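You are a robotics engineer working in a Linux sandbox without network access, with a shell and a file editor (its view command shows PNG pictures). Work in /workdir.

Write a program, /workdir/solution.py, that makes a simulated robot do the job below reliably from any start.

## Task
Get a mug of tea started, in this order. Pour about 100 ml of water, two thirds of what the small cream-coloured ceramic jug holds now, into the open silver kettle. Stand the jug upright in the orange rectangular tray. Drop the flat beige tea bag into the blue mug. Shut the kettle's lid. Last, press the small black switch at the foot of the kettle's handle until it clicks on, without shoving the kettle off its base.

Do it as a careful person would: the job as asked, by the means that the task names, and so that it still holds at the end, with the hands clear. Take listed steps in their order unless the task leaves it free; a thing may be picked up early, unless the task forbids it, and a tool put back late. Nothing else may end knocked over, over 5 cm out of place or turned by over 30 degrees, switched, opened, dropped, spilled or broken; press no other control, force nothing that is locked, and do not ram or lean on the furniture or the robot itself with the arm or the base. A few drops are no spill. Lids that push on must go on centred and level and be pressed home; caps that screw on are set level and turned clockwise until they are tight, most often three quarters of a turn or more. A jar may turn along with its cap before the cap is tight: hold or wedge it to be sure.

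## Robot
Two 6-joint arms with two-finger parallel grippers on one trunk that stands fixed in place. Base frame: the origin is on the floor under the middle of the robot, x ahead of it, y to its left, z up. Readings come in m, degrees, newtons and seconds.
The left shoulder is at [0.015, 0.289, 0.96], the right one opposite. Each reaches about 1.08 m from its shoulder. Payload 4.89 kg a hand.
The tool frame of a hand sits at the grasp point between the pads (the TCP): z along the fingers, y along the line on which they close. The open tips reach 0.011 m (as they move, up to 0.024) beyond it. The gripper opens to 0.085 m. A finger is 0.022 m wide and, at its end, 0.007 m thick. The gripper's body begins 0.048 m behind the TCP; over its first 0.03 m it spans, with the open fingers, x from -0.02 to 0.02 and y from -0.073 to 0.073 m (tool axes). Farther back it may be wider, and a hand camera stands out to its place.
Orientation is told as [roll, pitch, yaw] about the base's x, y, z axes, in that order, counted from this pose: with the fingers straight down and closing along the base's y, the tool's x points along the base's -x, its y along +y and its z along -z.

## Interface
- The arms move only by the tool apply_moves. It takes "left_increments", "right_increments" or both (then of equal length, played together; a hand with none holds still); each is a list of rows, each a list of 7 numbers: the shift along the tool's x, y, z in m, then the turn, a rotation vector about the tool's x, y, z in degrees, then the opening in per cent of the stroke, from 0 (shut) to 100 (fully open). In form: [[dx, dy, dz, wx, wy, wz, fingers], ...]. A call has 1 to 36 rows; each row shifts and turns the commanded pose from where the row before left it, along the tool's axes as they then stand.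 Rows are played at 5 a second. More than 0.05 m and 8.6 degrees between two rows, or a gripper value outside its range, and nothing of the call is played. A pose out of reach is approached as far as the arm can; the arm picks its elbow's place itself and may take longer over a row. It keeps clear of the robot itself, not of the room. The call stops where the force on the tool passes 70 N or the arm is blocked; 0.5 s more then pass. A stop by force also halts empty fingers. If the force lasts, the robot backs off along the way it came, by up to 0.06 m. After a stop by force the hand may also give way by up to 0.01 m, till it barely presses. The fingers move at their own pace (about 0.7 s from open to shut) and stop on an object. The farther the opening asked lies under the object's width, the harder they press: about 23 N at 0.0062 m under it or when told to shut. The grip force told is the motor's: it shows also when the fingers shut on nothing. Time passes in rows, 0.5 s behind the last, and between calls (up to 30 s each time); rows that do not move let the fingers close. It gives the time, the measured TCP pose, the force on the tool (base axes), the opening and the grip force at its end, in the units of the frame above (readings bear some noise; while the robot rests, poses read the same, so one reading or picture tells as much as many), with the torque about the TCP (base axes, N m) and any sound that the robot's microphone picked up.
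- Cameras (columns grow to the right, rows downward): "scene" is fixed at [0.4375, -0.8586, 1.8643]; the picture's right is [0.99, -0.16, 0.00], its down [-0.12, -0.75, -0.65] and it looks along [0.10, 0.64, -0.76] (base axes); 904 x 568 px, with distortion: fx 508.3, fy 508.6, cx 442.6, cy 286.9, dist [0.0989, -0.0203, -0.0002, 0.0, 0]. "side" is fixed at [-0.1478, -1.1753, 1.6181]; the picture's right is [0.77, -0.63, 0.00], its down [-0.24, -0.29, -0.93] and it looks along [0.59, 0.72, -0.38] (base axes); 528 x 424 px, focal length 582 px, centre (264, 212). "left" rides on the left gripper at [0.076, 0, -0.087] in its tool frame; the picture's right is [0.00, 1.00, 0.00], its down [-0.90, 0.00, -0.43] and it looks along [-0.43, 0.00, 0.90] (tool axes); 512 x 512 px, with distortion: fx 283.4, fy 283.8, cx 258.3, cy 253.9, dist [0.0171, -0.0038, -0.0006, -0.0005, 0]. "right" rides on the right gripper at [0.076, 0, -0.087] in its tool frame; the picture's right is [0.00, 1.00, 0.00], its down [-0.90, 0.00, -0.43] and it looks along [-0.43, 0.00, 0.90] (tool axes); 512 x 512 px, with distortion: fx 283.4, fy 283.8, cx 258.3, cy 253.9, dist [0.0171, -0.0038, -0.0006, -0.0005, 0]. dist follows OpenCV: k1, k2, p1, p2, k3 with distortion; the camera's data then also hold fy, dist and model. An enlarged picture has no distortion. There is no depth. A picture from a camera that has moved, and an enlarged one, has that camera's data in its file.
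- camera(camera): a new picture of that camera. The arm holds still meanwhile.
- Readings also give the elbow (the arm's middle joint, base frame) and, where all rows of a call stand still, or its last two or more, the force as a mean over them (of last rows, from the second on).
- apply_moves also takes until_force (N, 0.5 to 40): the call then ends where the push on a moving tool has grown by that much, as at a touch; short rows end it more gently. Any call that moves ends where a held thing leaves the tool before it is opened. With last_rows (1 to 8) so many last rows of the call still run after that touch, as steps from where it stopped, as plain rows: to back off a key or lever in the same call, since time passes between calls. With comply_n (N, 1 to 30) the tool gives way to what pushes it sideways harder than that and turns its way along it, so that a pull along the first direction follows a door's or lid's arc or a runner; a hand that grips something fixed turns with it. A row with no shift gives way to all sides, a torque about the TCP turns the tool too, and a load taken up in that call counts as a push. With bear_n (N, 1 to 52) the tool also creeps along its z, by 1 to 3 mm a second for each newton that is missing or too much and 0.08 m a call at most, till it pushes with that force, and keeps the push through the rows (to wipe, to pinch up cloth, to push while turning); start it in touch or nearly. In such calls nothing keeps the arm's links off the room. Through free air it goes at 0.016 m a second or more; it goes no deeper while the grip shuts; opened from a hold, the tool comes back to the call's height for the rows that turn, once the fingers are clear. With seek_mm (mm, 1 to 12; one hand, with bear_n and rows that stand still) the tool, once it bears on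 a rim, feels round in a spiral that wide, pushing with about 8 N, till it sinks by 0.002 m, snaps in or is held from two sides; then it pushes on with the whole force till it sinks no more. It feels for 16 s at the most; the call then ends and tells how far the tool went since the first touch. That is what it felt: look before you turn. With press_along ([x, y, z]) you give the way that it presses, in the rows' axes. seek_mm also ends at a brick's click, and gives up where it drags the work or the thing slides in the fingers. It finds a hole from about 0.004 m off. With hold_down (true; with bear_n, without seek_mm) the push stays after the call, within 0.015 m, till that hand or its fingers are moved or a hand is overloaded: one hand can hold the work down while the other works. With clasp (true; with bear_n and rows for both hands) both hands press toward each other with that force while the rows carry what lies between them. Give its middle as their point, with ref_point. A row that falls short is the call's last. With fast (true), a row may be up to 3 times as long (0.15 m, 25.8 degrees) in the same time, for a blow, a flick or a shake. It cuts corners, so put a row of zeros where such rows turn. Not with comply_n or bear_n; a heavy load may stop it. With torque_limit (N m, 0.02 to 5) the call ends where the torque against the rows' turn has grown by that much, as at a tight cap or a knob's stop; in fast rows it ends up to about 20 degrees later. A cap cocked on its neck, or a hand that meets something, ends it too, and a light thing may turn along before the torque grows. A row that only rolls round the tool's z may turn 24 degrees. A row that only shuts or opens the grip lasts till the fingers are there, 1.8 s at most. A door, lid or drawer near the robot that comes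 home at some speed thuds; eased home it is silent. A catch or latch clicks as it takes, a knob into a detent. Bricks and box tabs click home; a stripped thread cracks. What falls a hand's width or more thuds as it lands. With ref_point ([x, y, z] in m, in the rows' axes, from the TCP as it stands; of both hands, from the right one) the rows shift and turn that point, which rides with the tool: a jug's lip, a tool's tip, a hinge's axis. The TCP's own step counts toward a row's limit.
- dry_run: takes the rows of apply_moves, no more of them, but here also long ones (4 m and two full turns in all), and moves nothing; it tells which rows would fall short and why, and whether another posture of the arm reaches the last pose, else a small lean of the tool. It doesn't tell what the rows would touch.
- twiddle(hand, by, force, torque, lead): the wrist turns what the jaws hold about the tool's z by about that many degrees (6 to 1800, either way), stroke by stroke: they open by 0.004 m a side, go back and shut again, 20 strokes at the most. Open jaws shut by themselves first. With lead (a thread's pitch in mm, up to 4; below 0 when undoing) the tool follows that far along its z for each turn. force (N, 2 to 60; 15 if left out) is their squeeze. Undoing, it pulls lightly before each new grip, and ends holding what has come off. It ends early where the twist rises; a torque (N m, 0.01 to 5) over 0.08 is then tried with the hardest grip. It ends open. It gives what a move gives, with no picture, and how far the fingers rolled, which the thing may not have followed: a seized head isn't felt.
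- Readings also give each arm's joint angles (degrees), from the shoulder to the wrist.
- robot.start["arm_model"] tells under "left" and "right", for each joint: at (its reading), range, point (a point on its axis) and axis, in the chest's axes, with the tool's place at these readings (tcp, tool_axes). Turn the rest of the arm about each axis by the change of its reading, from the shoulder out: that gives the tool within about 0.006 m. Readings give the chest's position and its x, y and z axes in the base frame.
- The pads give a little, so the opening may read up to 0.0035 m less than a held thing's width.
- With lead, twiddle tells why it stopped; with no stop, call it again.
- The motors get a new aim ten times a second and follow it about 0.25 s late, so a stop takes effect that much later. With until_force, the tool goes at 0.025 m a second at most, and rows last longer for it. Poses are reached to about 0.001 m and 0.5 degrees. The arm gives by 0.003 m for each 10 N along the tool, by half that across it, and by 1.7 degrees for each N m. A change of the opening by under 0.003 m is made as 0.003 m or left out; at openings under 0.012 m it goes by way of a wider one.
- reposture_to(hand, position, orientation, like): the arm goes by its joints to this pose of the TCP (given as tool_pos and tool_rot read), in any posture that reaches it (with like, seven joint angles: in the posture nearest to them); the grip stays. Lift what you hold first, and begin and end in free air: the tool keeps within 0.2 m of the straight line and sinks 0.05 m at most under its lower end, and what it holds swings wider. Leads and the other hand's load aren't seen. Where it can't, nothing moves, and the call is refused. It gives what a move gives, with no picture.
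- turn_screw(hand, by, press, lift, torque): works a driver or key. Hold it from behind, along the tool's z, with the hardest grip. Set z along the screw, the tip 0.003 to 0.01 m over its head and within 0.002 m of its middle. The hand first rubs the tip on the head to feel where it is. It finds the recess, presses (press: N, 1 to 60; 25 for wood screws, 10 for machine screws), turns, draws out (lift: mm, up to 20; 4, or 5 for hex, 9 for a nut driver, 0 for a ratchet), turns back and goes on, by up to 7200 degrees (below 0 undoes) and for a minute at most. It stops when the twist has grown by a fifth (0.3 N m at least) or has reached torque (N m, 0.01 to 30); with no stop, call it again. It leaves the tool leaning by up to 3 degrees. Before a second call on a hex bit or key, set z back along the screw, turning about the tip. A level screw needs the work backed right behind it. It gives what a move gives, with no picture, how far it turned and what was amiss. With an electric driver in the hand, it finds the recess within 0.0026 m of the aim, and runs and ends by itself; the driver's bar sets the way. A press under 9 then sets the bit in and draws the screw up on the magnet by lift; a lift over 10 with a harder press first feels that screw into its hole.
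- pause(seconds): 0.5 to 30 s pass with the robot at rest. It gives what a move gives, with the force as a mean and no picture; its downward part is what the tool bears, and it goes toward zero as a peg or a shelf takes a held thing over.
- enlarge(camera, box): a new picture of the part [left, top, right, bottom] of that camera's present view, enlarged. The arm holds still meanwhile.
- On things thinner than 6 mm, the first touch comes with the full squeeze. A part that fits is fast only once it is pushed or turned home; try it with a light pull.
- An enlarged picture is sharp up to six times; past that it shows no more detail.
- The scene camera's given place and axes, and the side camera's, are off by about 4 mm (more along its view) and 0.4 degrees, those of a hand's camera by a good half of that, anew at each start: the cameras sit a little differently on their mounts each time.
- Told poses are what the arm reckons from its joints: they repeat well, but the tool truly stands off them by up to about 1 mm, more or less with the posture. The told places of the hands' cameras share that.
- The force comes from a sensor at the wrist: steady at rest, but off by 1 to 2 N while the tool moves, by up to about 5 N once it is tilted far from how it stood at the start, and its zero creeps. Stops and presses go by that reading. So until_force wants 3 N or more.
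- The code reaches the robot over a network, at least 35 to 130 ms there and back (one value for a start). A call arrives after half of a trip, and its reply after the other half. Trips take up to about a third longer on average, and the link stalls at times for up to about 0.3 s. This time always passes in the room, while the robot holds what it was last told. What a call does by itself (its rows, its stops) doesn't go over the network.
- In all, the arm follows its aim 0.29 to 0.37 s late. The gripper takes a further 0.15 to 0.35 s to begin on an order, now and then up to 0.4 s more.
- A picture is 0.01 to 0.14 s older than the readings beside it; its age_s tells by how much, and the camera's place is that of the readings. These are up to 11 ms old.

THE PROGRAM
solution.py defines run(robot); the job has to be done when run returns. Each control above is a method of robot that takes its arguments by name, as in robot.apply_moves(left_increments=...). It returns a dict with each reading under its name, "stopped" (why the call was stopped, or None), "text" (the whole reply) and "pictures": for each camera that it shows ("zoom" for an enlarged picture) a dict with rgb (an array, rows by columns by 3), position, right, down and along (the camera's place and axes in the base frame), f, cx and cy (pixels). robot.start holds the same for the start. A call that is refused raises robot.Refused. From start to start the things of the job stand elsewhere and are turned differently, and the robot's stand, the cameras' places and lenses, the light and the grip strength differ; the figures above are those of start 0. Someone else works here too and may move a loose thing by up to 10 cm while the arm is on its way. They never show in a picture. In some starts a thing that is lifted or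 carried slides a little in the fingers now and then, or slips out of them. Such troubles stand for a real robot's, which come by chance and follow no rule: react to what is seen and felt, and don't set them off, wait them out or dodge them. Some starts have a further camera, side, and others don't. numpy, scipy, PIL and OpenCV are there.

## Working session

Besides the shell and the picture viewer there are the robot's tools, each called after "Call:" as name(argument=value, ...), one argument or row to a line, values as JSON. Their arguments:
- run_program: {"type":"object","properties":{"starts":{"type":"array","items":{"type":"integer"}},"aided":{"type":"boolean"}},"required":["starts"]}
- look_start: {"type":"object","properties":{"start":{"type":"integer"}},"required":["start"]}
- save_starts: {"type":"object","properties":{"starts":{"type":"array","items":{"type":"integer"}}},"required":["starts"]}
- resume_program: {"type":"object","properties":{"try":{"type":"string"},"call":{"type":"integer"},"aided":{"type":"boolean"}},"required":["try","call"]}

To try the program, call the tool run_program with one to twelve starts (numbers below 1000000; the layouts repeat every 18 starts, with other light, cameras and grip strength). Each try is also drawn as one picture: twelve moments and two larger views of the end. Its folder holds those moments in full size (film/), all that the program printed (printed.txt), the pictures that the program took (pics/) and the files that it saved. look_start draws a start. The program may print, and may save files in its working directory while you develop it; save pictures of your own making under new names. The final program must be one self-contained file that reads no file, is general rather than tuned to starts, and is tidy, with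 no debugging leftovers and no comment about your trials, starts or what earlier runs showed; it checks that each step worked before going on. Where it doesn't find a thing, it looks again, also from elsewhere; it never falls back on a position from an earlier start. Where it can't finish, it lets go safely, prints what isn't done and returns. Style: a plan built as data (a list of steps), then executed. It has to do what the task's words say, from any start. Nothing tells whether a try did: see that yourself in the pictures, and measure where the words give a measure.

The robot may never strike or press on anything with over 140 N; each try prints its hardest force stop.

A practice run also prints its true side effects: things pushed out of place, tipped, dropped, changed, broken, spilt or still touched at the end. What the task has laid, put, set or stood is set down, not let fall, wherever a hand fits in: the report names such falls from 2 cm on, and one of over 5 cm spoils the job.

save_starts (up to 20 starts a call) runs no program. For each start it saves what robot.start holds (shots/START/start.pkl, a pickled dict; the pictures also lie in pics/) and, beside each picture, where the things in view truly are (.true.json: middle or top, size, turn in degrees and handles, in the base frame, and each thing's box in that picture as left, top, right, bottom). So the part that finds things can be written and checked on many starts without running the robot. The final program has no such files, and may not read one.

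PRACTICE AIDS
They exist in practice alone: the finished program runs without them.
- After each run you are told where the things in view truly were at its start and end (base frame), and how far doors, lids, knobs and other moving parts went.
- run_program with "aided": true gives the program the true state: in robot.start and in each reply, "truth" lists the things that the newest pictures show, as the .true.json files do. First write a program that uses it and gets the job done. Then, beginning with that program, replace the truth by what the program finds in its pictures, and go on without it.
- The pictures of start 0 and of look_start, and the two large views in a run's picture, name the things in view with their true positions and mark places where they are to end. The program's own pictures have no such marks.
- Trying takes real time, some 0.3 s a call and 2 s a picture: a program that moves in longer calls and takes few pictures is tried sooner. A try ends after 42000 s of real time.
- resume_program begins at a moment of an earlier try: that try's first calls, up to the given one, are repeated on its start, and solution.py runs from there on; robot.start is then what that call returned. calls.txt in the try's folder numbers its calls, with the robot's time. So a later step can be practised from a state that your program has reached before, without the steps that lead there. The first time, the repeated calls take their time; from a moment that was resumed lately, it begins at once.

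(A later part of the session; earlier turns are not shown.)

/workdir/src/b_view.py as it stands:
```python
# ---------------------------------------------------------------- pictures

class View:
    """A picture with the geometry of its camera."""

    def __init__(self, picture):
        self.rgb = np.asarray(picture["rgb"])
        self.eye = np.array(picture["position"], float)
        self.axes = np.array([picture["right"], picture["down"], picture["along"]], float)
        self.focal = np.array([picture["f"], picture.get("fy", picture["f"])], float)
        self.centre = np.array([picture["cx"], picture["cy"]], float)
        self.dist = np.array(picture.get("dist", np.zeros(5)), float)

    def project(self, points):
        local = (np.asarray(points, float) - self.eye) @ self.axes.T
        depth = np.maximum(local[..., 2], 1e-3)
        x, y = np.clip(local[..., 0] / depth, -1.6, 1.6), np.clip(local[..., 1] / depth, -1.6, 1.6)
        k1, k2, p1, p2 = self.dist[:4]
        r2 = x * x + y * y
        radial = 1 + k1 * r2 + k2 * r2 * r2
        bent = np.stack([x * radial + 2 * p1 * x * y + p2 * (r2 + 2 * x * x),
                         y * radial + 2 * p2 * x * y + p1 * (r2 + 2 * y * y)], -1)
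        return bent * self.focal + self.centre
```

View /workdir/view/a.png

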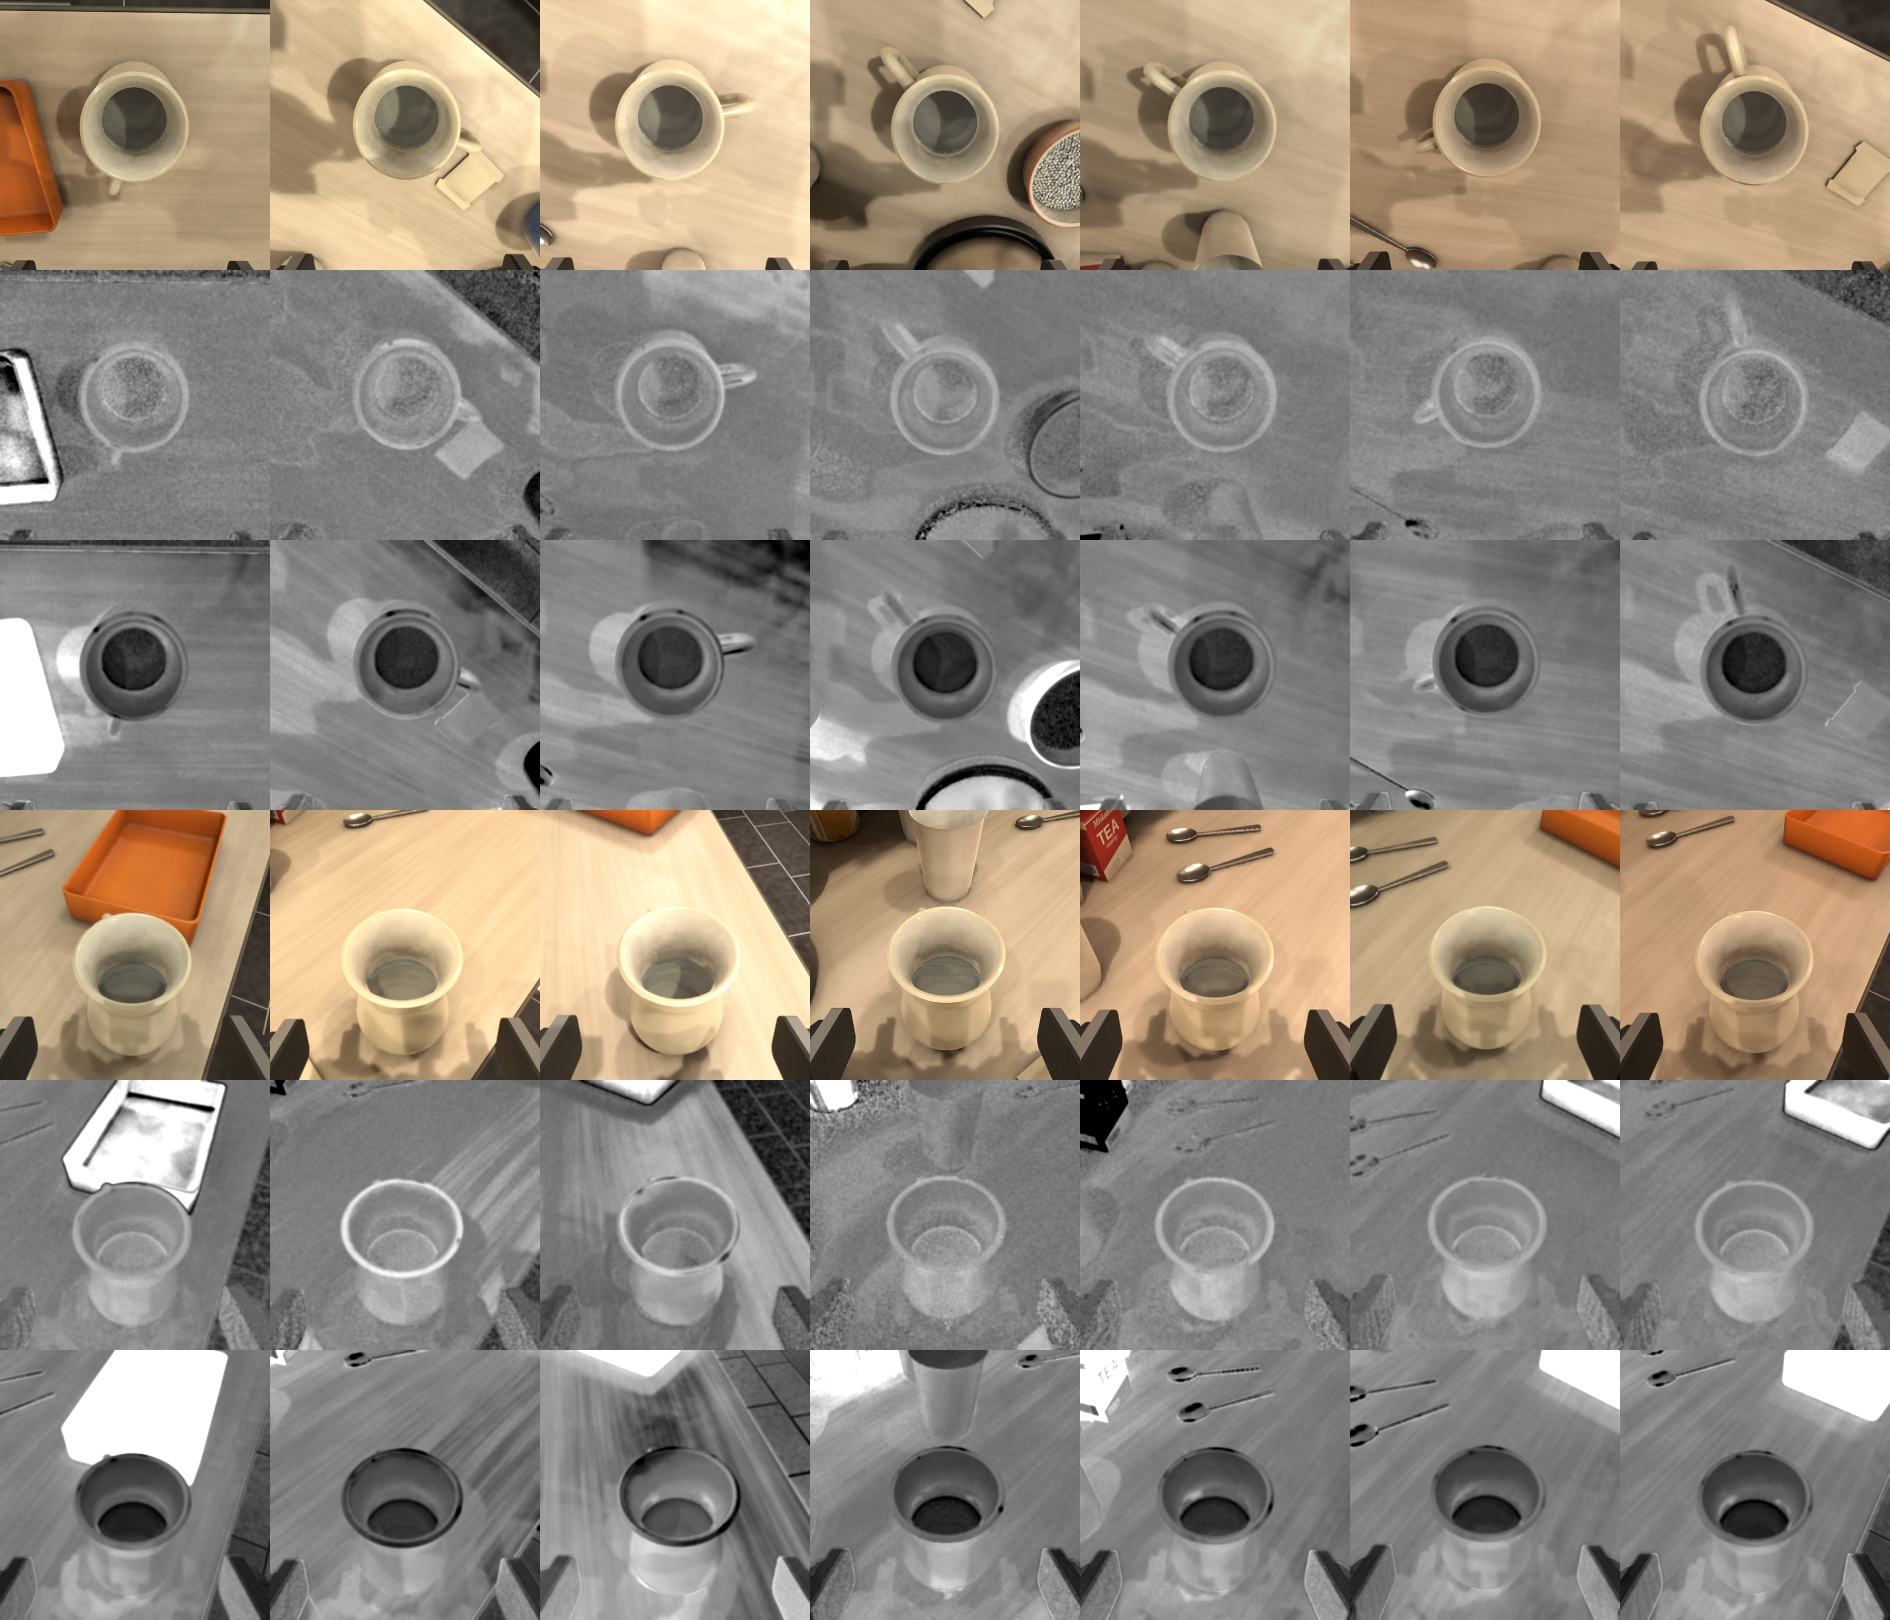

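```bash
cd /workdir/src; ls -la; cat build.sh; cat a_head.py
```

```text
total 68
drwxr-xr-x  2 agent agent  4096 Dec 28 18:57 .
drwxr-xr-x 10 agent agent  4096 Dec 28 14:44 ..
-rw-r--r--  1 agent agent 11915 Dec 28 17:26 a_head.py
-rw-r--r--  1 agent agent  1164 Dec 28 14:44 b_view.py
-rwxr-xr-x  1 agent agent   136 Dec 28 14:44 build.sh
-rw-r--r--  1 agent agent 20702 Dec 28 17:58 c_steps.py
-rw-r--r--  1 agent agent  2915 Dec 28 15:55 z_aid.py
-rw-r--r--  1 agent agent  1469 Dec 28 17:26 z_fake.py
-rw-r--r--  1 agent agent   695 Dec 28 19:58 z_res.py
-rw-r--r--  1 agent agent   483 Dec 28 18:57 z_res0.py
#!/bin/bash
cd /workdir/src
cat a_head.py b_view.py c_steps.py "$@" > ../solution.py
python3 -m py_compile ../solution.py && echo built
"""Get a mug of tea started: pour, put the jug in the tray, tea bag into the mug, shut the lid, switch on.

Lengths are in m, angles in degrees, volumes in ml. A pose is a pair (position, rotation matrix) in the
base frame. Sizes of the things are constants; their places and headings are found with the cameras.
"""
from dataclasses import dataclass

import cv2
import numpy as np
from scipy import ndimage, optimize
from scipy.spatial.transform import Rotation

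COUNTER = 0.92          # height of the worktop
STROKE = 0.085          # full opening of a gripper
SHUT_TIP = 0.024        # shut fingers reach this far beyond the TCP
WRIST = 0.242           # from the TCP back to the middle of the wrist
WRIST_LINK = 0.1        # from there to the joint at the end of the forearm
ARM_OFFSET = 0.134      # from the plane of an arm's long links to its wrist
UPPER_ARM, FOREARM = 0.425, 0.392
CAMERA = np.array([0.076, 0.0, -0.087])     # a hand's camera, in tool axes
SIGHT = np.array([-0.146, 0.0, 0.989])      # a line of its sight that passes well clear of the fingers

JUG_HEIGHT, JUG_NECK = 0.101, 0.074                 # heights
JUG_LIP, JUG_BELLY, JUG_HANDLE = 0.033, 0.036, 0.061   # radii
JUG_INSIDE = np.array([(0.004, 0.024), (0.0235, 0.0327), (0.036, 0.0312), (0.059, 0.0274),
                       (0.076, 0.024), (0.101, 0.030)])     # (height, radius)
MUG_HEIGHT, MUG_RADIUS = 0.092, 0.039
TRAY_SIZE, TRAY_HEIGHT, TRAY_FLOOR, TRAY_WALL = np.array([0.14, 0.20]), 0.04, 0.004, 0.005
BAG_SIZE, BAG_HEIGHT = np.array([0.057, 0.045]), 0.007
KETTLE_RIM = 0.198                          # above the worktop
HINGE_OUT, HINGE_UP = 0.056, 0.205          # lid hinge: towards the handle, above the worktop
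KNOB_ALONG, KNOB_HIGH, LID_OPEN = 0.069, 0.028, 82.0
SWITCH_TURN, SWITCH_OUT, SWITCH_UP = 24.0, 0.117, 0.041     # paddle: from the handle, the axis, the worktop

X, Y, Z = np.eye(3)
DOWN = np.diag([-1.0, 1.0, -1.0])


class Trouble(Exception):
    """A step did not work out."""


@dataclass
class Thing:
    """A place on the worktop, and the heading of the thing's handle or long side."""
    at: np.ndarray
    heading: float = 0.0
    score: float = 0.0


# ---------------------------------------------------------------- geometry

def wrap(angle, period=360.0):
    return (angle + period / 2) % period - period / 2


def az(angle):
    """The level unit vector(s) with this heading."""
    angle = np.radians(angle)
    return np.stack([np.cos(angle), np.sin(angle), np.zeros_like(angle)], -1)


def heading_of(vector):
    return np.degrees(np.arctan2(vector[1], vector[0]))


def apart(a, b):
    """Level distance between two points."""
    return float(np.hypot(*(np.asarray(a) - b)[:2]))


def turn(axis, angle):
    return Rotation.from_rotvec(np.radians(angle) * np.asarray(axis, float)).as_matrix()


def aim(heading, dip, roll=0.0):
    """Fingers point along heading, dip below the level; the camera is underneath at roll 0, on top at 180."""
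    return turn(Z, heading) @ turn(Y, dip - 90) @ DOWN @ turn(Z, roll)


def upright(yaw):
    return aim(yaw, 90)


def lowest_corner(rot):
    """From the TCP to the lowest corner or edge of the shut fingertips."""
    corners = np.array([(x, y, SHUT_TIP) for x in (-0.011, 0.011) for y in (-0.0075, 0.0075)]) @ rot.T
    return corners[corners[:, 2] < corners[:, 2].min() + 0.001].mean(0)


def lid_knob(kettle, angle, clear=0.0):
    """The point this far off the top of the lid's knob, when the lid stands open by angle."""
    out, sin, cos = az(kettle.heading), np.sin(np.radians(angle)), np.cos(np.radians(angle))
    hinge = kettle.at + HINGE_OUT * out + HINGE_UP * Z
    return hinge + KNOB_ALONG * (sin * Z - cos * out) + (KNOB_HIGH + clear) * (sin * out + cos * Z)


def distance_to(points, at, radius, height):
    """The least distance from points to a round thing that stands at this place."""
    offsets = np.reshape(points, (-1, 3)) - at
    aside = np.hypot(offsets[:, 0], offsets[:, 1]) - radius
    return np.hypot(np.maximum(aside, 0), np.maximum(offsets[:, 2] - height, 0)).min()


def room_in_tray(tray, point):
    """How far a point lies inside the tray's nearest wall."""
    return (TRAY_SIZE / 2 - TRAY_WALL - np.abs((point - tray.at) @ turn(Z, tray.heading))[:2]).min()


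def lean_and_yaw(rot):
    """Split a tool's rotation into a yaw of the downward tool, followed by a lean (rotation vector)."""
    axis = np.cross(-Z, rot[:, 2])
    lean = axis / max(np.linalg.norm(axis), 1e-9) * np.arccos(np.clip(-rot[2, 2], -1, 1))
    return lean, heading_of(-(Rotation.from_rotvec(-lean).as_matrix() @ rot)[:, 0])


def rows_through(start, poses, grip, step, swing):
    """Rows that lead from start through poses, none longer than step or turning more than swing."""
    rows = []
    for (p0, r0), (p1, r1) in zip([start, *poses], poses):
        spin = Rotation.from_matrix(r0.T @ r1).as_rotvec()
        count = int(np.ceil(max(np.linalg.norm(p1 - p0) / step, np.degrees(np.linalg.norm(spin)) / swing, 1)))
        for i in range(count):
            axes = r0 @ Rotation.from_rotvec(spin * i / count).as_matrix()
            rows.append([*(axes.T @ (p1 - p0) / count).tolist(), *(np.degrees(spin) / count).tolist(), grip])
    return rows


# ---------------------------------------------------------------- the arms

class Arm:
    """One arm with its gripper and camera."""

    def __init__(self, job, side):
        self.job, self.side = job, side
        self.sign = 1 if side == "left" else -1
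        start = job.robot.start
        self.base = np.add(start["chest position"], start["arm_model"][side]["point"][0])
        self.grip = 100.0
        self.at_rest = (self.pos, self.rot, View(start["pictures"][side]))

    def reading(self, name):
        return self.job.reply[f"{self.side}_{name}"]

    @property
    def pos(self):
        return np.array(self.reading("tool_pos"), float)

    @property
    def rot(self):
        return Rotation.from_euler("xyz", self.reading("tool_rot"), degrees=True).as_matrix() @ DOWN

    @property
    def force(self):
        return np.array(self.reading("wrist_force"), float)

    @property
    def opening(self):
        return self.reading("opening")

    def plane(self, point):
        """Heading of the plane of the arm's long links when its wrist, or a tool in that plane, is at point."""
        return heading_of(point - self.base) + self.sign * np.degrees(np.arcsin(ARM_OFFSET / apart(point, self.base)))

    def last_joints(self, pos, rot):
        """The middle of the wrist, the joint at the end of the forearm, and that joint's axis."""
        wrist = pos - WRIST * rot[:, 2]
        across = az(self.plane(wrist) + 90)
        link = np.cross(rot[:, 2], across)
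        return wrist, wrist - WRIST_LINK * link / np.linalg.norm(link), self.sign * across

    def forearm(self, pos, rot):
        """Points along the forearm in this pose, and how far upper arm and forearm have to span."""
        _, joint, across = self.last_joints(pos, rot)
        span = joint + ARM_OFFSET * across - self.base
        length = np.linalg.norm(span)
        way = span / length
        up = np.cross(way, np.cross(Z, way))
        along = (length ** 2 + UPPER_ARM ** 2 - FOREARM ** 2) / (2 * length)
        elbow = along * way + np.sqrt(max(UPPER_ARM ** 2 - along ** 2, 0)) * up / np.linalg.norm(up)
        return self.base + np.linspace(elbow, span, 40), length

    def unwound(self, pos, rot):
        """The tool's lean and yaw, the yaw counted so that the last joint stays within its single turn."""
        lean, yaw = lean_and_yaw(rot)
        middle = self.plane(pos - WRIST * rot[:, 2])
        return lean, middle + wrap(yaw - middle)

    def play(self, rows, **options):
        """Play rows; tell whether a stop ended them. Only a stop that was asked for is no trouble."""
        for i in range(0, len(rows), 36):
            reply = self.job.note(self.job.robot.apply_moves(**{f"{self.side}_increments": rows[i:i + 36]}, **options))
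            if reply["stopped"]:
                if "until_force" not in options:
                    raise Trouble(f"the {self.side} arm was stopped: {reply['stopped']}")
                return True
        return False

    def follow(self, poses, step=0.03, swing=6.0, **options):
        return self.play(rows_through((self.pos, self.rot), poses, self.grip, step, swing), **options)

    def shift(self, offset, step=0.03, **options):
        return self.follow([(self.pos + offset, self.rot)], step, **options)

    def route(self, pos, rot):
        """Poses on a straight way to (pos, rot) that turns the way round which the wrist allows."""
        (lean0, yaw0), (lean1, yaw1) = self.unwound(self.pos, self.rot), self.unwound(pos, rot)
        parts = int(abs(yaw1 - yaw0) // 30) + 1
        return [(self.pos + k * (pos - self.pos),
                 Rotation.from_rotvec(lean0 + k * (lean1 - lean0)).as_matrix() @ upright(yaw0 + k * (yaw1 - yaw0)))
                for k in np.arange(1, parts + 1) / parts]

    def go(self, pos, rot, step=0.04, swing=8.0):
        """Go through free air to a pose, and check that the arm got there."""
        self.follow(self.route(pos, rot), step, swing)
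        for _ in range(2):
            askew = np.degrees(Rotation.from_matrix(self.rot.T @ rot).magnitude())
            if np.linalg.norm(self.pos - pos) < 0.004 and askew < 2:
                return
            self.follow([(pos, rot)], step, swing)
        raise Trouble(f"the {self.side} arm does not reach {np.round(pos, 2)}")

    def travel(self, pos, rot, height=COUNTER + 0.2):
        """Go to a pose over the top of what stands on the front of the worktop."""
        if self.pos[2] < height - 0.01:
            self.shift((height - self.pos[2]) * Z)
        over = np.r_[pos[:2], max(pos[2], height)]
        self.go(over - 1.3 * max(self.forearm(over, rot)[1] - 0.8, 0) * az(self.plane(pos)), rot)
        if np.linalg.norm(self.pos - pos) > 0.004:
            self.go(pos, rot, step=0.025)

    def park(self):
        home = self.base + [0.28, 0.1 * self.sign, 0.33]
        if np.linalg.norm(self.pos - home) > 0.01:
            self.travel(home, upright(0))

    def set_grip(self, width):
        self.grip = float(np.clip(100 * width / STROKE, 0, 100))
        self.play([[0.0] * 6 + [self.grip]] * 3)

    def touch(self, offset, force, step=0.001):
        """Move slowly by offset; tell whether the tool met something on the way."""
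        return self.shift(offset, step, until_force=force)

    def press(self, depth, limit):
        """Push down, a little at a time and with limit newtons at most; tell whether something clicked."""
        zero, bottom = self.force, self.pos[2] - depth
        self.job.heard.clear()
        self.touch(-depth * Z, 3)
        for _ in range(40):
            if "click" in self.job.heard or self.pos[2] < bottom or np.linalg.norm(self.force - zero) > limit:
                break
            self.shift(-0.0012 * Z)
        return "click" in self.job.heard

    def look(self, box=None):
        """A picture from the hand's camera; one of a part of the view is sharper and better exposed."""
        robot = self.job.robot
        if box is None:
            return View(robot.camera(camera=self.side)["pictures"][self.side])
        return View(robot.enlarge(camera=self.side, box=[int(v) for v in box])["pictures"]["zoom"])

    def look_at(self, point, radius):
        """An enlarged picture of the ball with this radius about point."""
        rest_pos, rest_rot, view = self.at_rest
        point = rest_pos + rest_rot @ self.rot.T @ (point - self.pos)
        size = np.array(view.rgb.shape[1::-1])
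        half = np.clip(1.15 * radius * view.focal[0] / np.linalg.norm(point - view.eye), 43, size.min() / 2 - 1)
        middle = np.clip(view.project(point), half, size - half)
        return self.look([*(middle - half), *(middle + half)])
```

```bash
cd /workdir/src; cat b_view.py; cat c_steps.py
```

```text
# ---------------------------------------------------------------- pictures

class View:
    """A picture with the geometry of its camera."""

    def __init__(self, picture):
        self.rgb = np.asarray(picture["rgb"])
        self.eye = np.array(picture["position"], float)
        self.axes = np.array([picture["right"], picture["down"], picture["along"]], float)
        self.focal = np.array([picture["f"], picture.get("fy", picture["f"])], float)
        self.centre = np.array([picture["cx"], picture["cy"]], float)
        self.dist = np.array(picture.get("dist", np.zeros(5)), float)

    def project(self, points):
        local = (np.asarray(points, float) - self.eye) @ self.axes.T
        depth = np.maximum(local[..., 2], 1e-3)
        x, y = np.clip(local[..., 0] / depth, -1.6, 1.6), np.clip(local[..., 1] / depth, -1.6, 1.6)
        k1, k2, p1, p2 = self.dist[:4]
        r2 = x * x + y * y
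        radial = 1 + k1 * r2 + k2 * r2 * r2
        bent = np.stack([x * radial + 2 * p1 * x * y + p2 * (r2 + 2 * x * x),
                         y * radial + 2 * p2 * x * y + p1 * (r2 + 2 * y * y)], -1)
        return bent * self.focal + self.centre


# ---------------------------------------------------------------- water in the jug

JUG_LEVELS = np.arange(JUG_INSIDE[0, 0], JUG_HEIGHT, 0.0005) + 0.00025
JUG_RADII = np.interp(JUG_LEVELS, *JUG_INSIDE.T)


def volume_at(level):
    return float(np.interp(level, JUG_LEVELS, np.cumsum(np.pi * JUG_RADII ** 2) * 500))


def volume_kept(tilt):
    """What the jug can hold when it is tipped by tilt."""
    sin, cos = np.sin(np.radians(tilt)), np.cos(np.radians(tilt))
    weir = (JUG_LEVELS * cos - JUG_RADII * sin)[JUG_LEVELS > JUG_NECK].max()
    cut = np.clip((JUG_LEVELS * cos - weir) / (sin * JUG_RADII), -1, 1)
    return float((JUG_RADII ** 2 * (np.arccos(cut) - cut * np.sqrt(1 - cut ** 2))).sum() * 500)


def tilt_keeping(volume):
    tilts = np.arange(88.0, 20.0, -1.0)
    return float(np.interp(volume, [volume_kept(t) for t in tilts], tilts))


# ---------------------------------------------------------------- the job

ASKED = 100.0               # to be poured, if that is two thirds of what the jug holds
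POUR_DIP = 32.0             # of the left hand's fingers on the jug's neck
POUR_SIDE = 62.0            # the jug tips this far to the right of where those fingers point
POUR_FROM_HANDLE = -40.0    # heading of the pour, counted from the kettle's handle
CARRY_DIP = 50.0            # of the right hand's fingers on the jug's neck
HANDLE_ASIDE = 20.0         # the jug's handle points this far to the left of the pouring fingers
SWITCH_AIMS = [(157.5, 33.5), (155.5, 33), (153.5, 32.5), (152, 32.5), (151, 35.5)]   # (from the handle, dip)
FREE_BAND = [0, 0, 512, 300]    # the part of a hand camera's picture that the fingers leave free
STATIONS = [(0.57, -0.42), (0.57, -0.05), (0.57, 0.36),
            (0.5, -0.62), (0.62, -0.24), (0.62, 0.15), (0.5, 0.58)]    # to look over the worktop from


class Job:
    """The robot, what is known of the things, and the steps."""

    def __init__(self, robot):
        self.robot, self.reply, self.heard = robot, robot.start, set()
        self.left, self.right = Arm(self, "left"), Arm(self, "right")
        self.things = {}
        self.kettle = None
        self.holder = None          # the arm that has the jug
        self.in_hand = None         # the held jug's foot and axes, in tool axes
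        self.taken_by = 0.0         # heading of the fingers when they took the jug
        self.filled = None          # what the jug held at first

    def note(self, reply):
        self.reply = reply
        self.heard.update(str(reply.get("heard") or "").replace(",", " ").split())
        return reply

    # ---- finding the things

    def clear_for(self, arm):
        """Take the other arm out of this one's way."""
        (self.left if arm is self.right else self.right).park()

    def search(self, names, stations):
        """Look over the worktop from the stations in turn, till all the named things have been seen."""
        best = {}
        for count, (x, y) in enumerate(stations, 1):
            arm = self.left if y > 0.1 else self.right
            self.clear_for(arm)
            arm.travel(np.array([x, y, COUNTER + 0.33]), aim(0, 80))
            view = arm.look(FREE_BAND)
            for name in names:
                thing = FINDERS[name](view, np.array([x + 0.05, y, COUNTER]), 0.36)
                if thing and (name not in best or thing.score > best[name].score):
                    best[name] = thing
            if len(best) == len(names) and count >= min(len(names), 3):
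                self.things.update(best)
                return
        raise Trouble("cannot find the " + " or the ".join(name for name in names if name not in best))

    def search_again(self, name):
        was = self.things[name].at
        self.search([name], sorted(STATIONS, key=lambda station: apart((*station, 0), was)))

    def sight(self, arm, name, within):
        """Look for a thing where it was last seen; give what is found there, or None."""
        height, radius = LOOKS[name][:2]
        was = self.things[name]
        return FINDERS[name](arm.look_at(was.at + height * Z, radius + within), was.at, within)

    def inspect(self, arm, name):
        """Find a thing exactly, with the camera above it. Search for it if it has gone."""
        for _ in range(4):
            self.clear_for(arm)
            was = self.things[name]
            height, radius, dip, distance = LOOKS[name]
            rot = aim(arm.plane(was.at), dip)
            arm.travel(was.at + height * Z - rot @ (CAMERA + distance * SIGHT), rot)
            thing = self.sight(arm, name, 0.025)
            if thing:
                self.things[name] = thing
                if apart(thing.at, was.at) < 0.012:
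                    return thing
            else:
                self.search_again(name)
        raise Trouble(f"cannot get a good look at the {name}")

    def confirm(self, arm, name, within=0.01):
        """A last look from close by: give the thing's place, which must still be where it was."""
        thing = self.sight(arm, name, 0.015)
        if not thing or apart(thing.at, self.things[name].at) > within:
            raise Trouble(f"the {name} is no longer where it was")
        return thing.at

    def locate_kettle(self, arm, headings):
        """Find the kettle from the front, then exactly from these headings."""
        self.clear_for(arm)
        for y in (0.17, -0.05, 0.4):
            if self.kettle is None:
                arm.travel(np.array([0.53, y, COUNTER + 0.32]), aim(0, 40))
                self.kettle = find_kettle(arm.look([0, 0, 512, 340]), np.array([0.85, y, COUNTER]), 0.25)
        if self.kettle is None:
            raise Trouble("cannot find the kettle")
        views = []
        for heading in headings:
            arm.travel(self.kettle.at - 0.23 * az(heading) + 0.3 * Z, aim(heading, 48))
            views.append(arm.look_at(self.kettle.at + 0.14 * Z, 0.19))
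        self.kettle = fit_kettle(views, self.kettle)
        if self.kettle is None:
            raise Trouble("the kettle is not where it was")
        return views

    def survey(self):
        self.search(list(FINDERS), STATIONS)

    # ---- handling the jug

    def turn_jug(self, heading):
        """Pinch the jug's lip from above, and turn it on the spot till its handle points along heading."""
        arm, jug = self.right, self.things["jug"]
        middle, swing = arm.plane(jug.at), wrap(heading - jug.heading)
        yaw = middle - swing / 2 + wrap(jug.heading - middle + swing / 2, 180)
        yaw -= np.clip(yaw - middle + swing / 2, -15, 15) if abs(swing) > 130 else 0
        pinch = (JUG_HEIGHT - 0.004) * Z
        arm.travel(jug.at + pinch + 0.04 * Z, upright(yaw))
        at = self.confirm(arm, "jug")
        arm.go(at + pinch, upright(yaw), step=0.012)
        arm.set_grip(0)
        if not 0.058 < arm.opening < 0.07:
            raise Trouble("the fingers missed the jug's lip")
        arm.shift(0.008 * Z, 0.004)
        arm.go(at + pinch + 0.008 * Z, upright(yaw + swing), step=0.012, swing=5)
        arm.touch(-0.012 * Z, 4)
        arm.set_grip(STROKE)
        arm.shift(0.06 * Z)

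    def present_jug(self, approach, slack):
        """See that the jug's handle points away from the fingers that are to take it; give their heading."""
        for _ in range(3):
            jug = self.inspect(self.right, "jug")
            heading = approach(jug)
            if abs(wrap(jug.heading - heading - HANDLE_ASIDE / 2)) < slack:
                return heading
            self.turn_jug(heading + HANDLE_ASIDE)
        raise Trouble("the jug's handle is in the way")

    def pouring_approach(self, jug):
        """The heading by which the left hand, whose wrist hangs low, keeps clear of the mug."""
        def room(heading):
            rot, points = aim(heading, POUR_DIP), []
            for back in (0.0, 0.035, 0.07):
                tcp = jug.at + JUG_NECK * Z - back * rot[:, 2]
                wrist, joint, across = self.left.last_joints(tcp, rot)
                corners = [tcp - 0.07 * rot[:, 2], wrist, joint + 0.55 * (joint - wrist), joint + 0.16 * across]
                points.extend(np.linspace(corners[:-1], corners[1:], 8))
            return min(distance_to(points, self.things["mug"].at, MUG_RADIUS, MUG_HEIGHT), 0.07)

        return max(self.left.plane(jug.at) - np.arange(22, 73, 10), key=room)

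    def carrying_approach(self, jug):
        middle = self.right.plane(jug.at)
        return middle - np.clip(wrap(middle - jug.heading), 22, 60)

    def take_jug(self, arm, heading, dip):
        """Take the jug by its neck, with the camera on top and looking into it, and lift it a little."""
        rot = aim(heading, dip, 180)
        to_grasp = JUG_NECK * Z - 0.005 * rot[:, 2]
        self.clear_for(arm)
        arm.travel(self.things["jug"].at + to_grasp - 0.06 * rot[:, 2], rot)
        at = self.confirm(arm, "jug")
        arm.go(at + to_grasp, rot, step=0.015)
        arm.set_grip(0)
        if not 0.054 < arm.opening < 0.066:
            raise Trouble("the fingers missed the jug's neck")
        self.holder, self.taken_by = arm, heading
        self.in_hand = (arm.rot.T @ (at - arm.pos), arm.rot.T @ turn(Z, heading))
        arm.shift(0.015 * Z, 0.005)
        self.check_hold()

    def check_hold(self):
        """See how the jug sits in the fingers now; give the picture and the jug's foot and axes."""
        arm = self.holder
        if arm.opening < 0.045:
            raise Trouble("the jug has slipped out of the fingers")
        foot, axes = arm.pos + arm.rot @ self.in_hand[0], arm.rot @ self.in_hand[1]
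        view = arm.look_at(foot + 0.095 * axes[:, 2], 0.042)
        foot, axes = fit_held_jug(view, foot, axes)
        self.in_hand = (arm.rot.T @ (foot - arm.pos), arm.rot.T @ axes)
        return view, foot, axes

    def holding(self, foot, axes):
        """The tool's pose that gives the held jug this foot and these axes."""
        rot = axes @ self.in_hand[1].T
        return foot - rot @ self.in_hand[0], rot

    def carry(self, foot, heading, step=0.02):
        self.holder.go(*self.holding(foot, turn(Z, heading)), step=step, swing=4)

    def set_jug_down(self, at, heading, floor):
        arm = self.holder
        self.carry(at + (floor + 0.03) * Z, heading, 0.012)
        self.check_hold()
        self.carry(at + (floor + 0.01) * Z, heading, 0.007)
        if not arm.touch(-0.025 * Z, 4):
            raise Trouble("the jug met no ground")
        arm.set_grip(STROKE)
        self.holder = None
        self.things["jug"] = Thing(at)
        arm.shift(-0.07 * arm.rot[:, 2], 0.015)

    # ---- pouring

    def tipped(self, tilt):
        """The tool's pose with the jug tipped by tilt, on its way from before the kettle to over its mouth."""
        heading = self.kettle.heading + POUR_FROM_HANDLE
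        axes = turn(az(heading + 90), tilt) @ turn(Z, heading + POUR_SIDE)
        short = np.interp(tilt, [35, 50, 62], [0.04, 0.017, 0.012])
        above = np.interp(tilt, [0, 20, 35, 50, 62, 84], [0.1, 0.115, 0.095, 0.076, 0.064, 0.05])
        before = np.interp(tilt, [0, 20, 35], [0.14, 0.07, 0])
        mouth = self.kettle.at + KETTLE_RIM * Z - 0.006 * az(self.kettle.heading)
        lip = mouth + above * Z - short * az(heading) - before * X
        return self.holding(lip - axes @ (JUG_LIP * az(-POUR_SIDE) + JUG_HEIGHT * Z), axes)

    def gauge(self):
        """Hold the jug upright before the kettle, and measure the water in it."""
        for _ in range(3):
            self.left.go(*self.tipped(0), step=0.02, swing=4)
            self.note(self.robot.pause(seconds=2))
            view, foot, axes = self.check_hold()
            level = water_level(view, foot, axes)
            if level and axes[2, 2] > np.cos(np.radians(2.5)):
                return volume_at(level)
        raise Trouble("cannot see how much water is in the jug")

    def tip(self, start, end):
        """Tip the jug over the kettle from where it starts to run to the tilt end, and back."""
        self.left.follow([self.tipped(tilt) for tilt in np.linspace(4, start, 12)], step=0.018, swing=4)
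        self.left.follow([self.tipped(tilt) for tilt in np.linspace(start, end, 32)])
        self.note(self.robot.pause(seconds=3))
        self.left.follow([self.tipped(tilt) for tilt in np.linspace(end, 0, 20)], step=0.02, swing=5)

    def pour(self):
        if self.holder is None:
            self.locate_kettle(self.left, (-35, 15))
            heading = self.present_jug(self.pouring_approach, 25)
            self.take_jug(self.left, heading, POUR_DIP)
            self.left.shift(0.17 * Z, 0.02)
        water = self.gauge()
        self.filled = self.filled or water
        keep = self.filled - (ASKED + 2 / 3 * self.filled) / 2
        end = tilt_keeping(keep)
        for _ in range(3):
            print('water', water, keep, end)
            if water < keep + 8:
                return
            self.tip(min(tilt_keeping(water), end) - 6, end)
            water = self.gauge()
            end += np.clip(tilt_keeping(keep) - tilt_keeping(water), 0, 6)
        if water > keep + 15:
            raise Trouble("too much water stays in the jug")

    # ---- the other steps

    def jug_to_tray(self):
        """The left hand, which does not reach the tray, puts the jug down for the right one."""
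        arm = self.right
        if self.holder is self.left:
            self.carry(self.things["jug"].at + 0.14 * Z, self.taken_by)
            self.set_jug_down(self.things["jug"].at, self.taken_by, 0)
        if self.holder is None:
            self.inspect(arm, "tray")
            heading = self.present_jug(self.carrying_approach, 35)
            self.take_jug(arm, heading, CARRY_DIP)
            arm.shift(0.055 * Z, 0.02)
        for _ in range(4):
            tray = self.things["tray"]
            heading = arm.plane(tray.at) - 25
            spot = self.spot_in_tray(tray, heading + self.things["jug"].heading - self.taken_by)
            self.carry(spot + 0.08 * Z, heading)
            seen = find_tray(arm.look(), tray.at, 0.13, hidden=self.check_hold()[1])
            if seen is None:
                self.set_jug_down(self.things["jug"].at, self.taken_by, 0)
                raise Trouble("the tray is no longer where it was")
            if apart(seen.at, tray.at) < 0.008:
                break
            self.things["tray"] = seen
        self.set_jug_down(spot, heading, TRAY_FLOOR)
        jug, tray = self.inspect(arm, "jug"), self.inspect(arm, "tray")
        if room_in_tray(tray, jug.at) < JUG_BELLY - 0.008:
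            raise Trouble("the jug does not stand in the tray")

    def spot_in_tray(self, tray, handle):
        """A place in the tray for the jug, out from under the forearm's later way to the switch."""
        forearm = self.right.forearm(*self.switch_pose(None))[0]
        spots = [tray.at + turn(Z, tray.heading) @ (x, y, 0)
                 for x in np.arange(-0.02, 0.021, 0.005) for y in np.arange(-0.05, 0.051, 0.005)]

        def merit(spot):
            room = min(room_in_tray(tray, spot) - JUG_BELLY, room_in_tray(tray, spot + JUG_HANDLE * az(handle)) + 0.004)
            under = distance_to(forearm, spot, JUG_LIP, JUG_HEIGHT + TRAY_FLOOR)
            return 10 * min(room, 0.009) + min(under, 0.06) + 0.1 * room - 0.01 * apart(spot, tray.at)

        return max(spots, key=merit)

    def bag_to_mug(self):
        """Pinch the soft tea bag up by its long edges, and let it go inside the mug's mouth."""
        arm = self.left
        self.inspect(arm, "mug")
        bag = self.inspect(arm, "tea bag")
        middle = arm.plane(bag.at)
        rot = upright(middle + wrap(bag.heading - middle, 180))
        arm.set_grip(0.062)
        arm.go(bag.at + 0.055 * Z, rot)
        arm.go(self.confirm(arm, "tea bag") + 0.027 * Z, rot, step=0.01)
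        if not arm.touch(-0.016 * Z, 4):
            raise Trouble("the fingers met no worktop")
        for rise, width in ((0.0035, 0.04), (0.0025, 0)):      # the fingertips come forward as they shut
            arm.shift(rise * Z, 0.003)
            arm.set_grip(width)
        arm.shift(0.04 * Z, 0.01)
        for _ in range(4):
            mug = self.things["mug"]
            rot = upright(arm.plane(mug.at))
            arm.travel(mug.at + (MUG_HEIGHT + 0.06) * Z, rot)
            if arm.opening < 0.003:
                raise Trouble("the tea bag is not in the fingers")
            seen = find_mug(arm.look(), mug.at, 0.03)
            if seen and apart(seen.at, mug.at) < 0.01:
                break
            self.search_again("mug")
        arm.go(seen.at + (MUG_HEIGHT + 0.004) * Z, rot, step=0.012)
        arm.set_grip(0.035)
        arm.shift(0.06 * Z)
        mug = self.inspect(arm, "mug")
        if not bag_in_mug(arm.look_at(mug.at + MUG_HEIGHT * Z, MUG_RADIUS), mug.at):
            raise Trouble("the tea bag is not in the mug")

    def shut_lid(self):
        """Push the lid over by its knob, then press the knob down till the catch takes."""
        arm = self.right
        self.locate_kettle(arm, (10, 45))
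        rot = aim(self.kettle.heading + 123, 30)
        front = -0.16 * az(self.kettle.heading + 110)
        arc = [(lid_knob(self.kettle, angle, clear) - (SHUT_TIP - 0.005) * rot[:, 2], rot)
               for angle, clear in ((LID_OPEN, 0.035), *((angle, 0.011) for angle in (LID_OPEN, 72, 62, 52, 42, 30)))]
        arm.set_grip(0)
        arm.go(arc[0][0] + front, rot)
        arm.go(*arc[0])
        arm.follow(arc[1:], step=0.004)
        arm.go(lid_knob(self.kettle, 2, 0.012) - lowest_corner(rot), rot, step=0.012)
        clicked = arm.press(0.026, 48)
        arm.shift(0.035 * Z)
        arm.shift(front)
        gap = lid_gap(arm.look_at(self.kettle.at + (KETTLE_RIM + 0.04) * Z, 0.09), self.kettle)
        if not clicked:
            raise Trouble("the lid did not click")

    def paddle(self):
        return self.kettle.at + SWITCH_OUT * az(self.kettle.heading + SWITCH_TURN) + SWITCH_UP * Z

    def switch_pose(self, jug):
        """The pose on the pressed paddle: far round the handle, as the arm's reach and the jug under it allow."""
        for heading, dip in SWITCH_AIMS:
            rot = aim(self.kettle.heading + heading, dip, 134)
            pos = self.paddle() - 0.006 * Z - lowest_corner(rot)
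            forearm, span = self.right.forearm(pos, rot)
            if span < 0.808 and (not jug or distance_to(forearm, jug.at, JUG_LIP, JUG_HEIGHT + TRAY_FLOOR) > 0.043):
                break
        return pos, rot

    def press_switch(self):
        """Reach round the kettle's handle from behind it, and push the paddle down."""
        arm, kettle, paddle = self.right, self.kettle, self.paddle()
        rot = self.switch_pose(self.things["jug"])[1]
        above = 0.008 * Z - lowest_corner(rot)
        back = 0.085 * (Z - az(kettle.heading + 160))
        way_in = [paddle + above + back + offset for offset in (0.06 * Z - 0.18 * X, 0.03 * Z - 0.04 * X, 0)]
        arm.set_grip(0)
        for point in way_in:
            arm.go(point, rot)
        paddle = find_paddle(arm.look_at(paddle, 0.05), paddle, kettle.heading + SWITCH_TURN)
        arm.go(paddle + above, rot, step=0.008)
        clicked = arm.press(0.024, 30)
        arm.go(paddle + above, rot, step=0.008)
        arm.go(way_in[2], rot, step=0.012)
        arm.look_at(paddle, 0.05)
        for point in way_in[1::-1]:
            arm.go(point, rot)
        if not clicked:
            raise Trouble("the switch did not click")

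    def clear_hands(self):
        for arm in (self.right, self.left):
            arm.park()

    def recover(self):
        """After a trouble: free the hands that do not hold the jug."""
        if self.holder and self.holder.opening < 0.045:
            self.holder = None
        for arm in (self.right, self.left):
            if arm is not self.holder:
                arm.set_grip(STROKE)
                if arm.pos[2] < COUNTER + 0.15:
                    arm.shift(-0.06 * arm.rot[:, 2], 0.015)


PLAN = [
    ("find the things", Job.survey),
    ("pour the water into the kettle", Job.pour),
    ("stand the jug in the tray", Job.jug_to_tray),
    ("drop the tea bag into the mug", Job.bag_to_mug),
    ("shut the kettle's lid", Job.shut_lid),
    ("press the kettle's switch", Job.press_switch),
    ("take the hands away", Job.clear_hands),
]


def run(robot):
    job = Job(robot)
    for name, step in PLAN:
        for _ in range(4):
            try:
                step(job)
                break
            except Trouble as trouble:
                print(f"Trouble while trying to {name}: {trouble}", job.reply['t'])
                job.recover()
        else:
            return
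```

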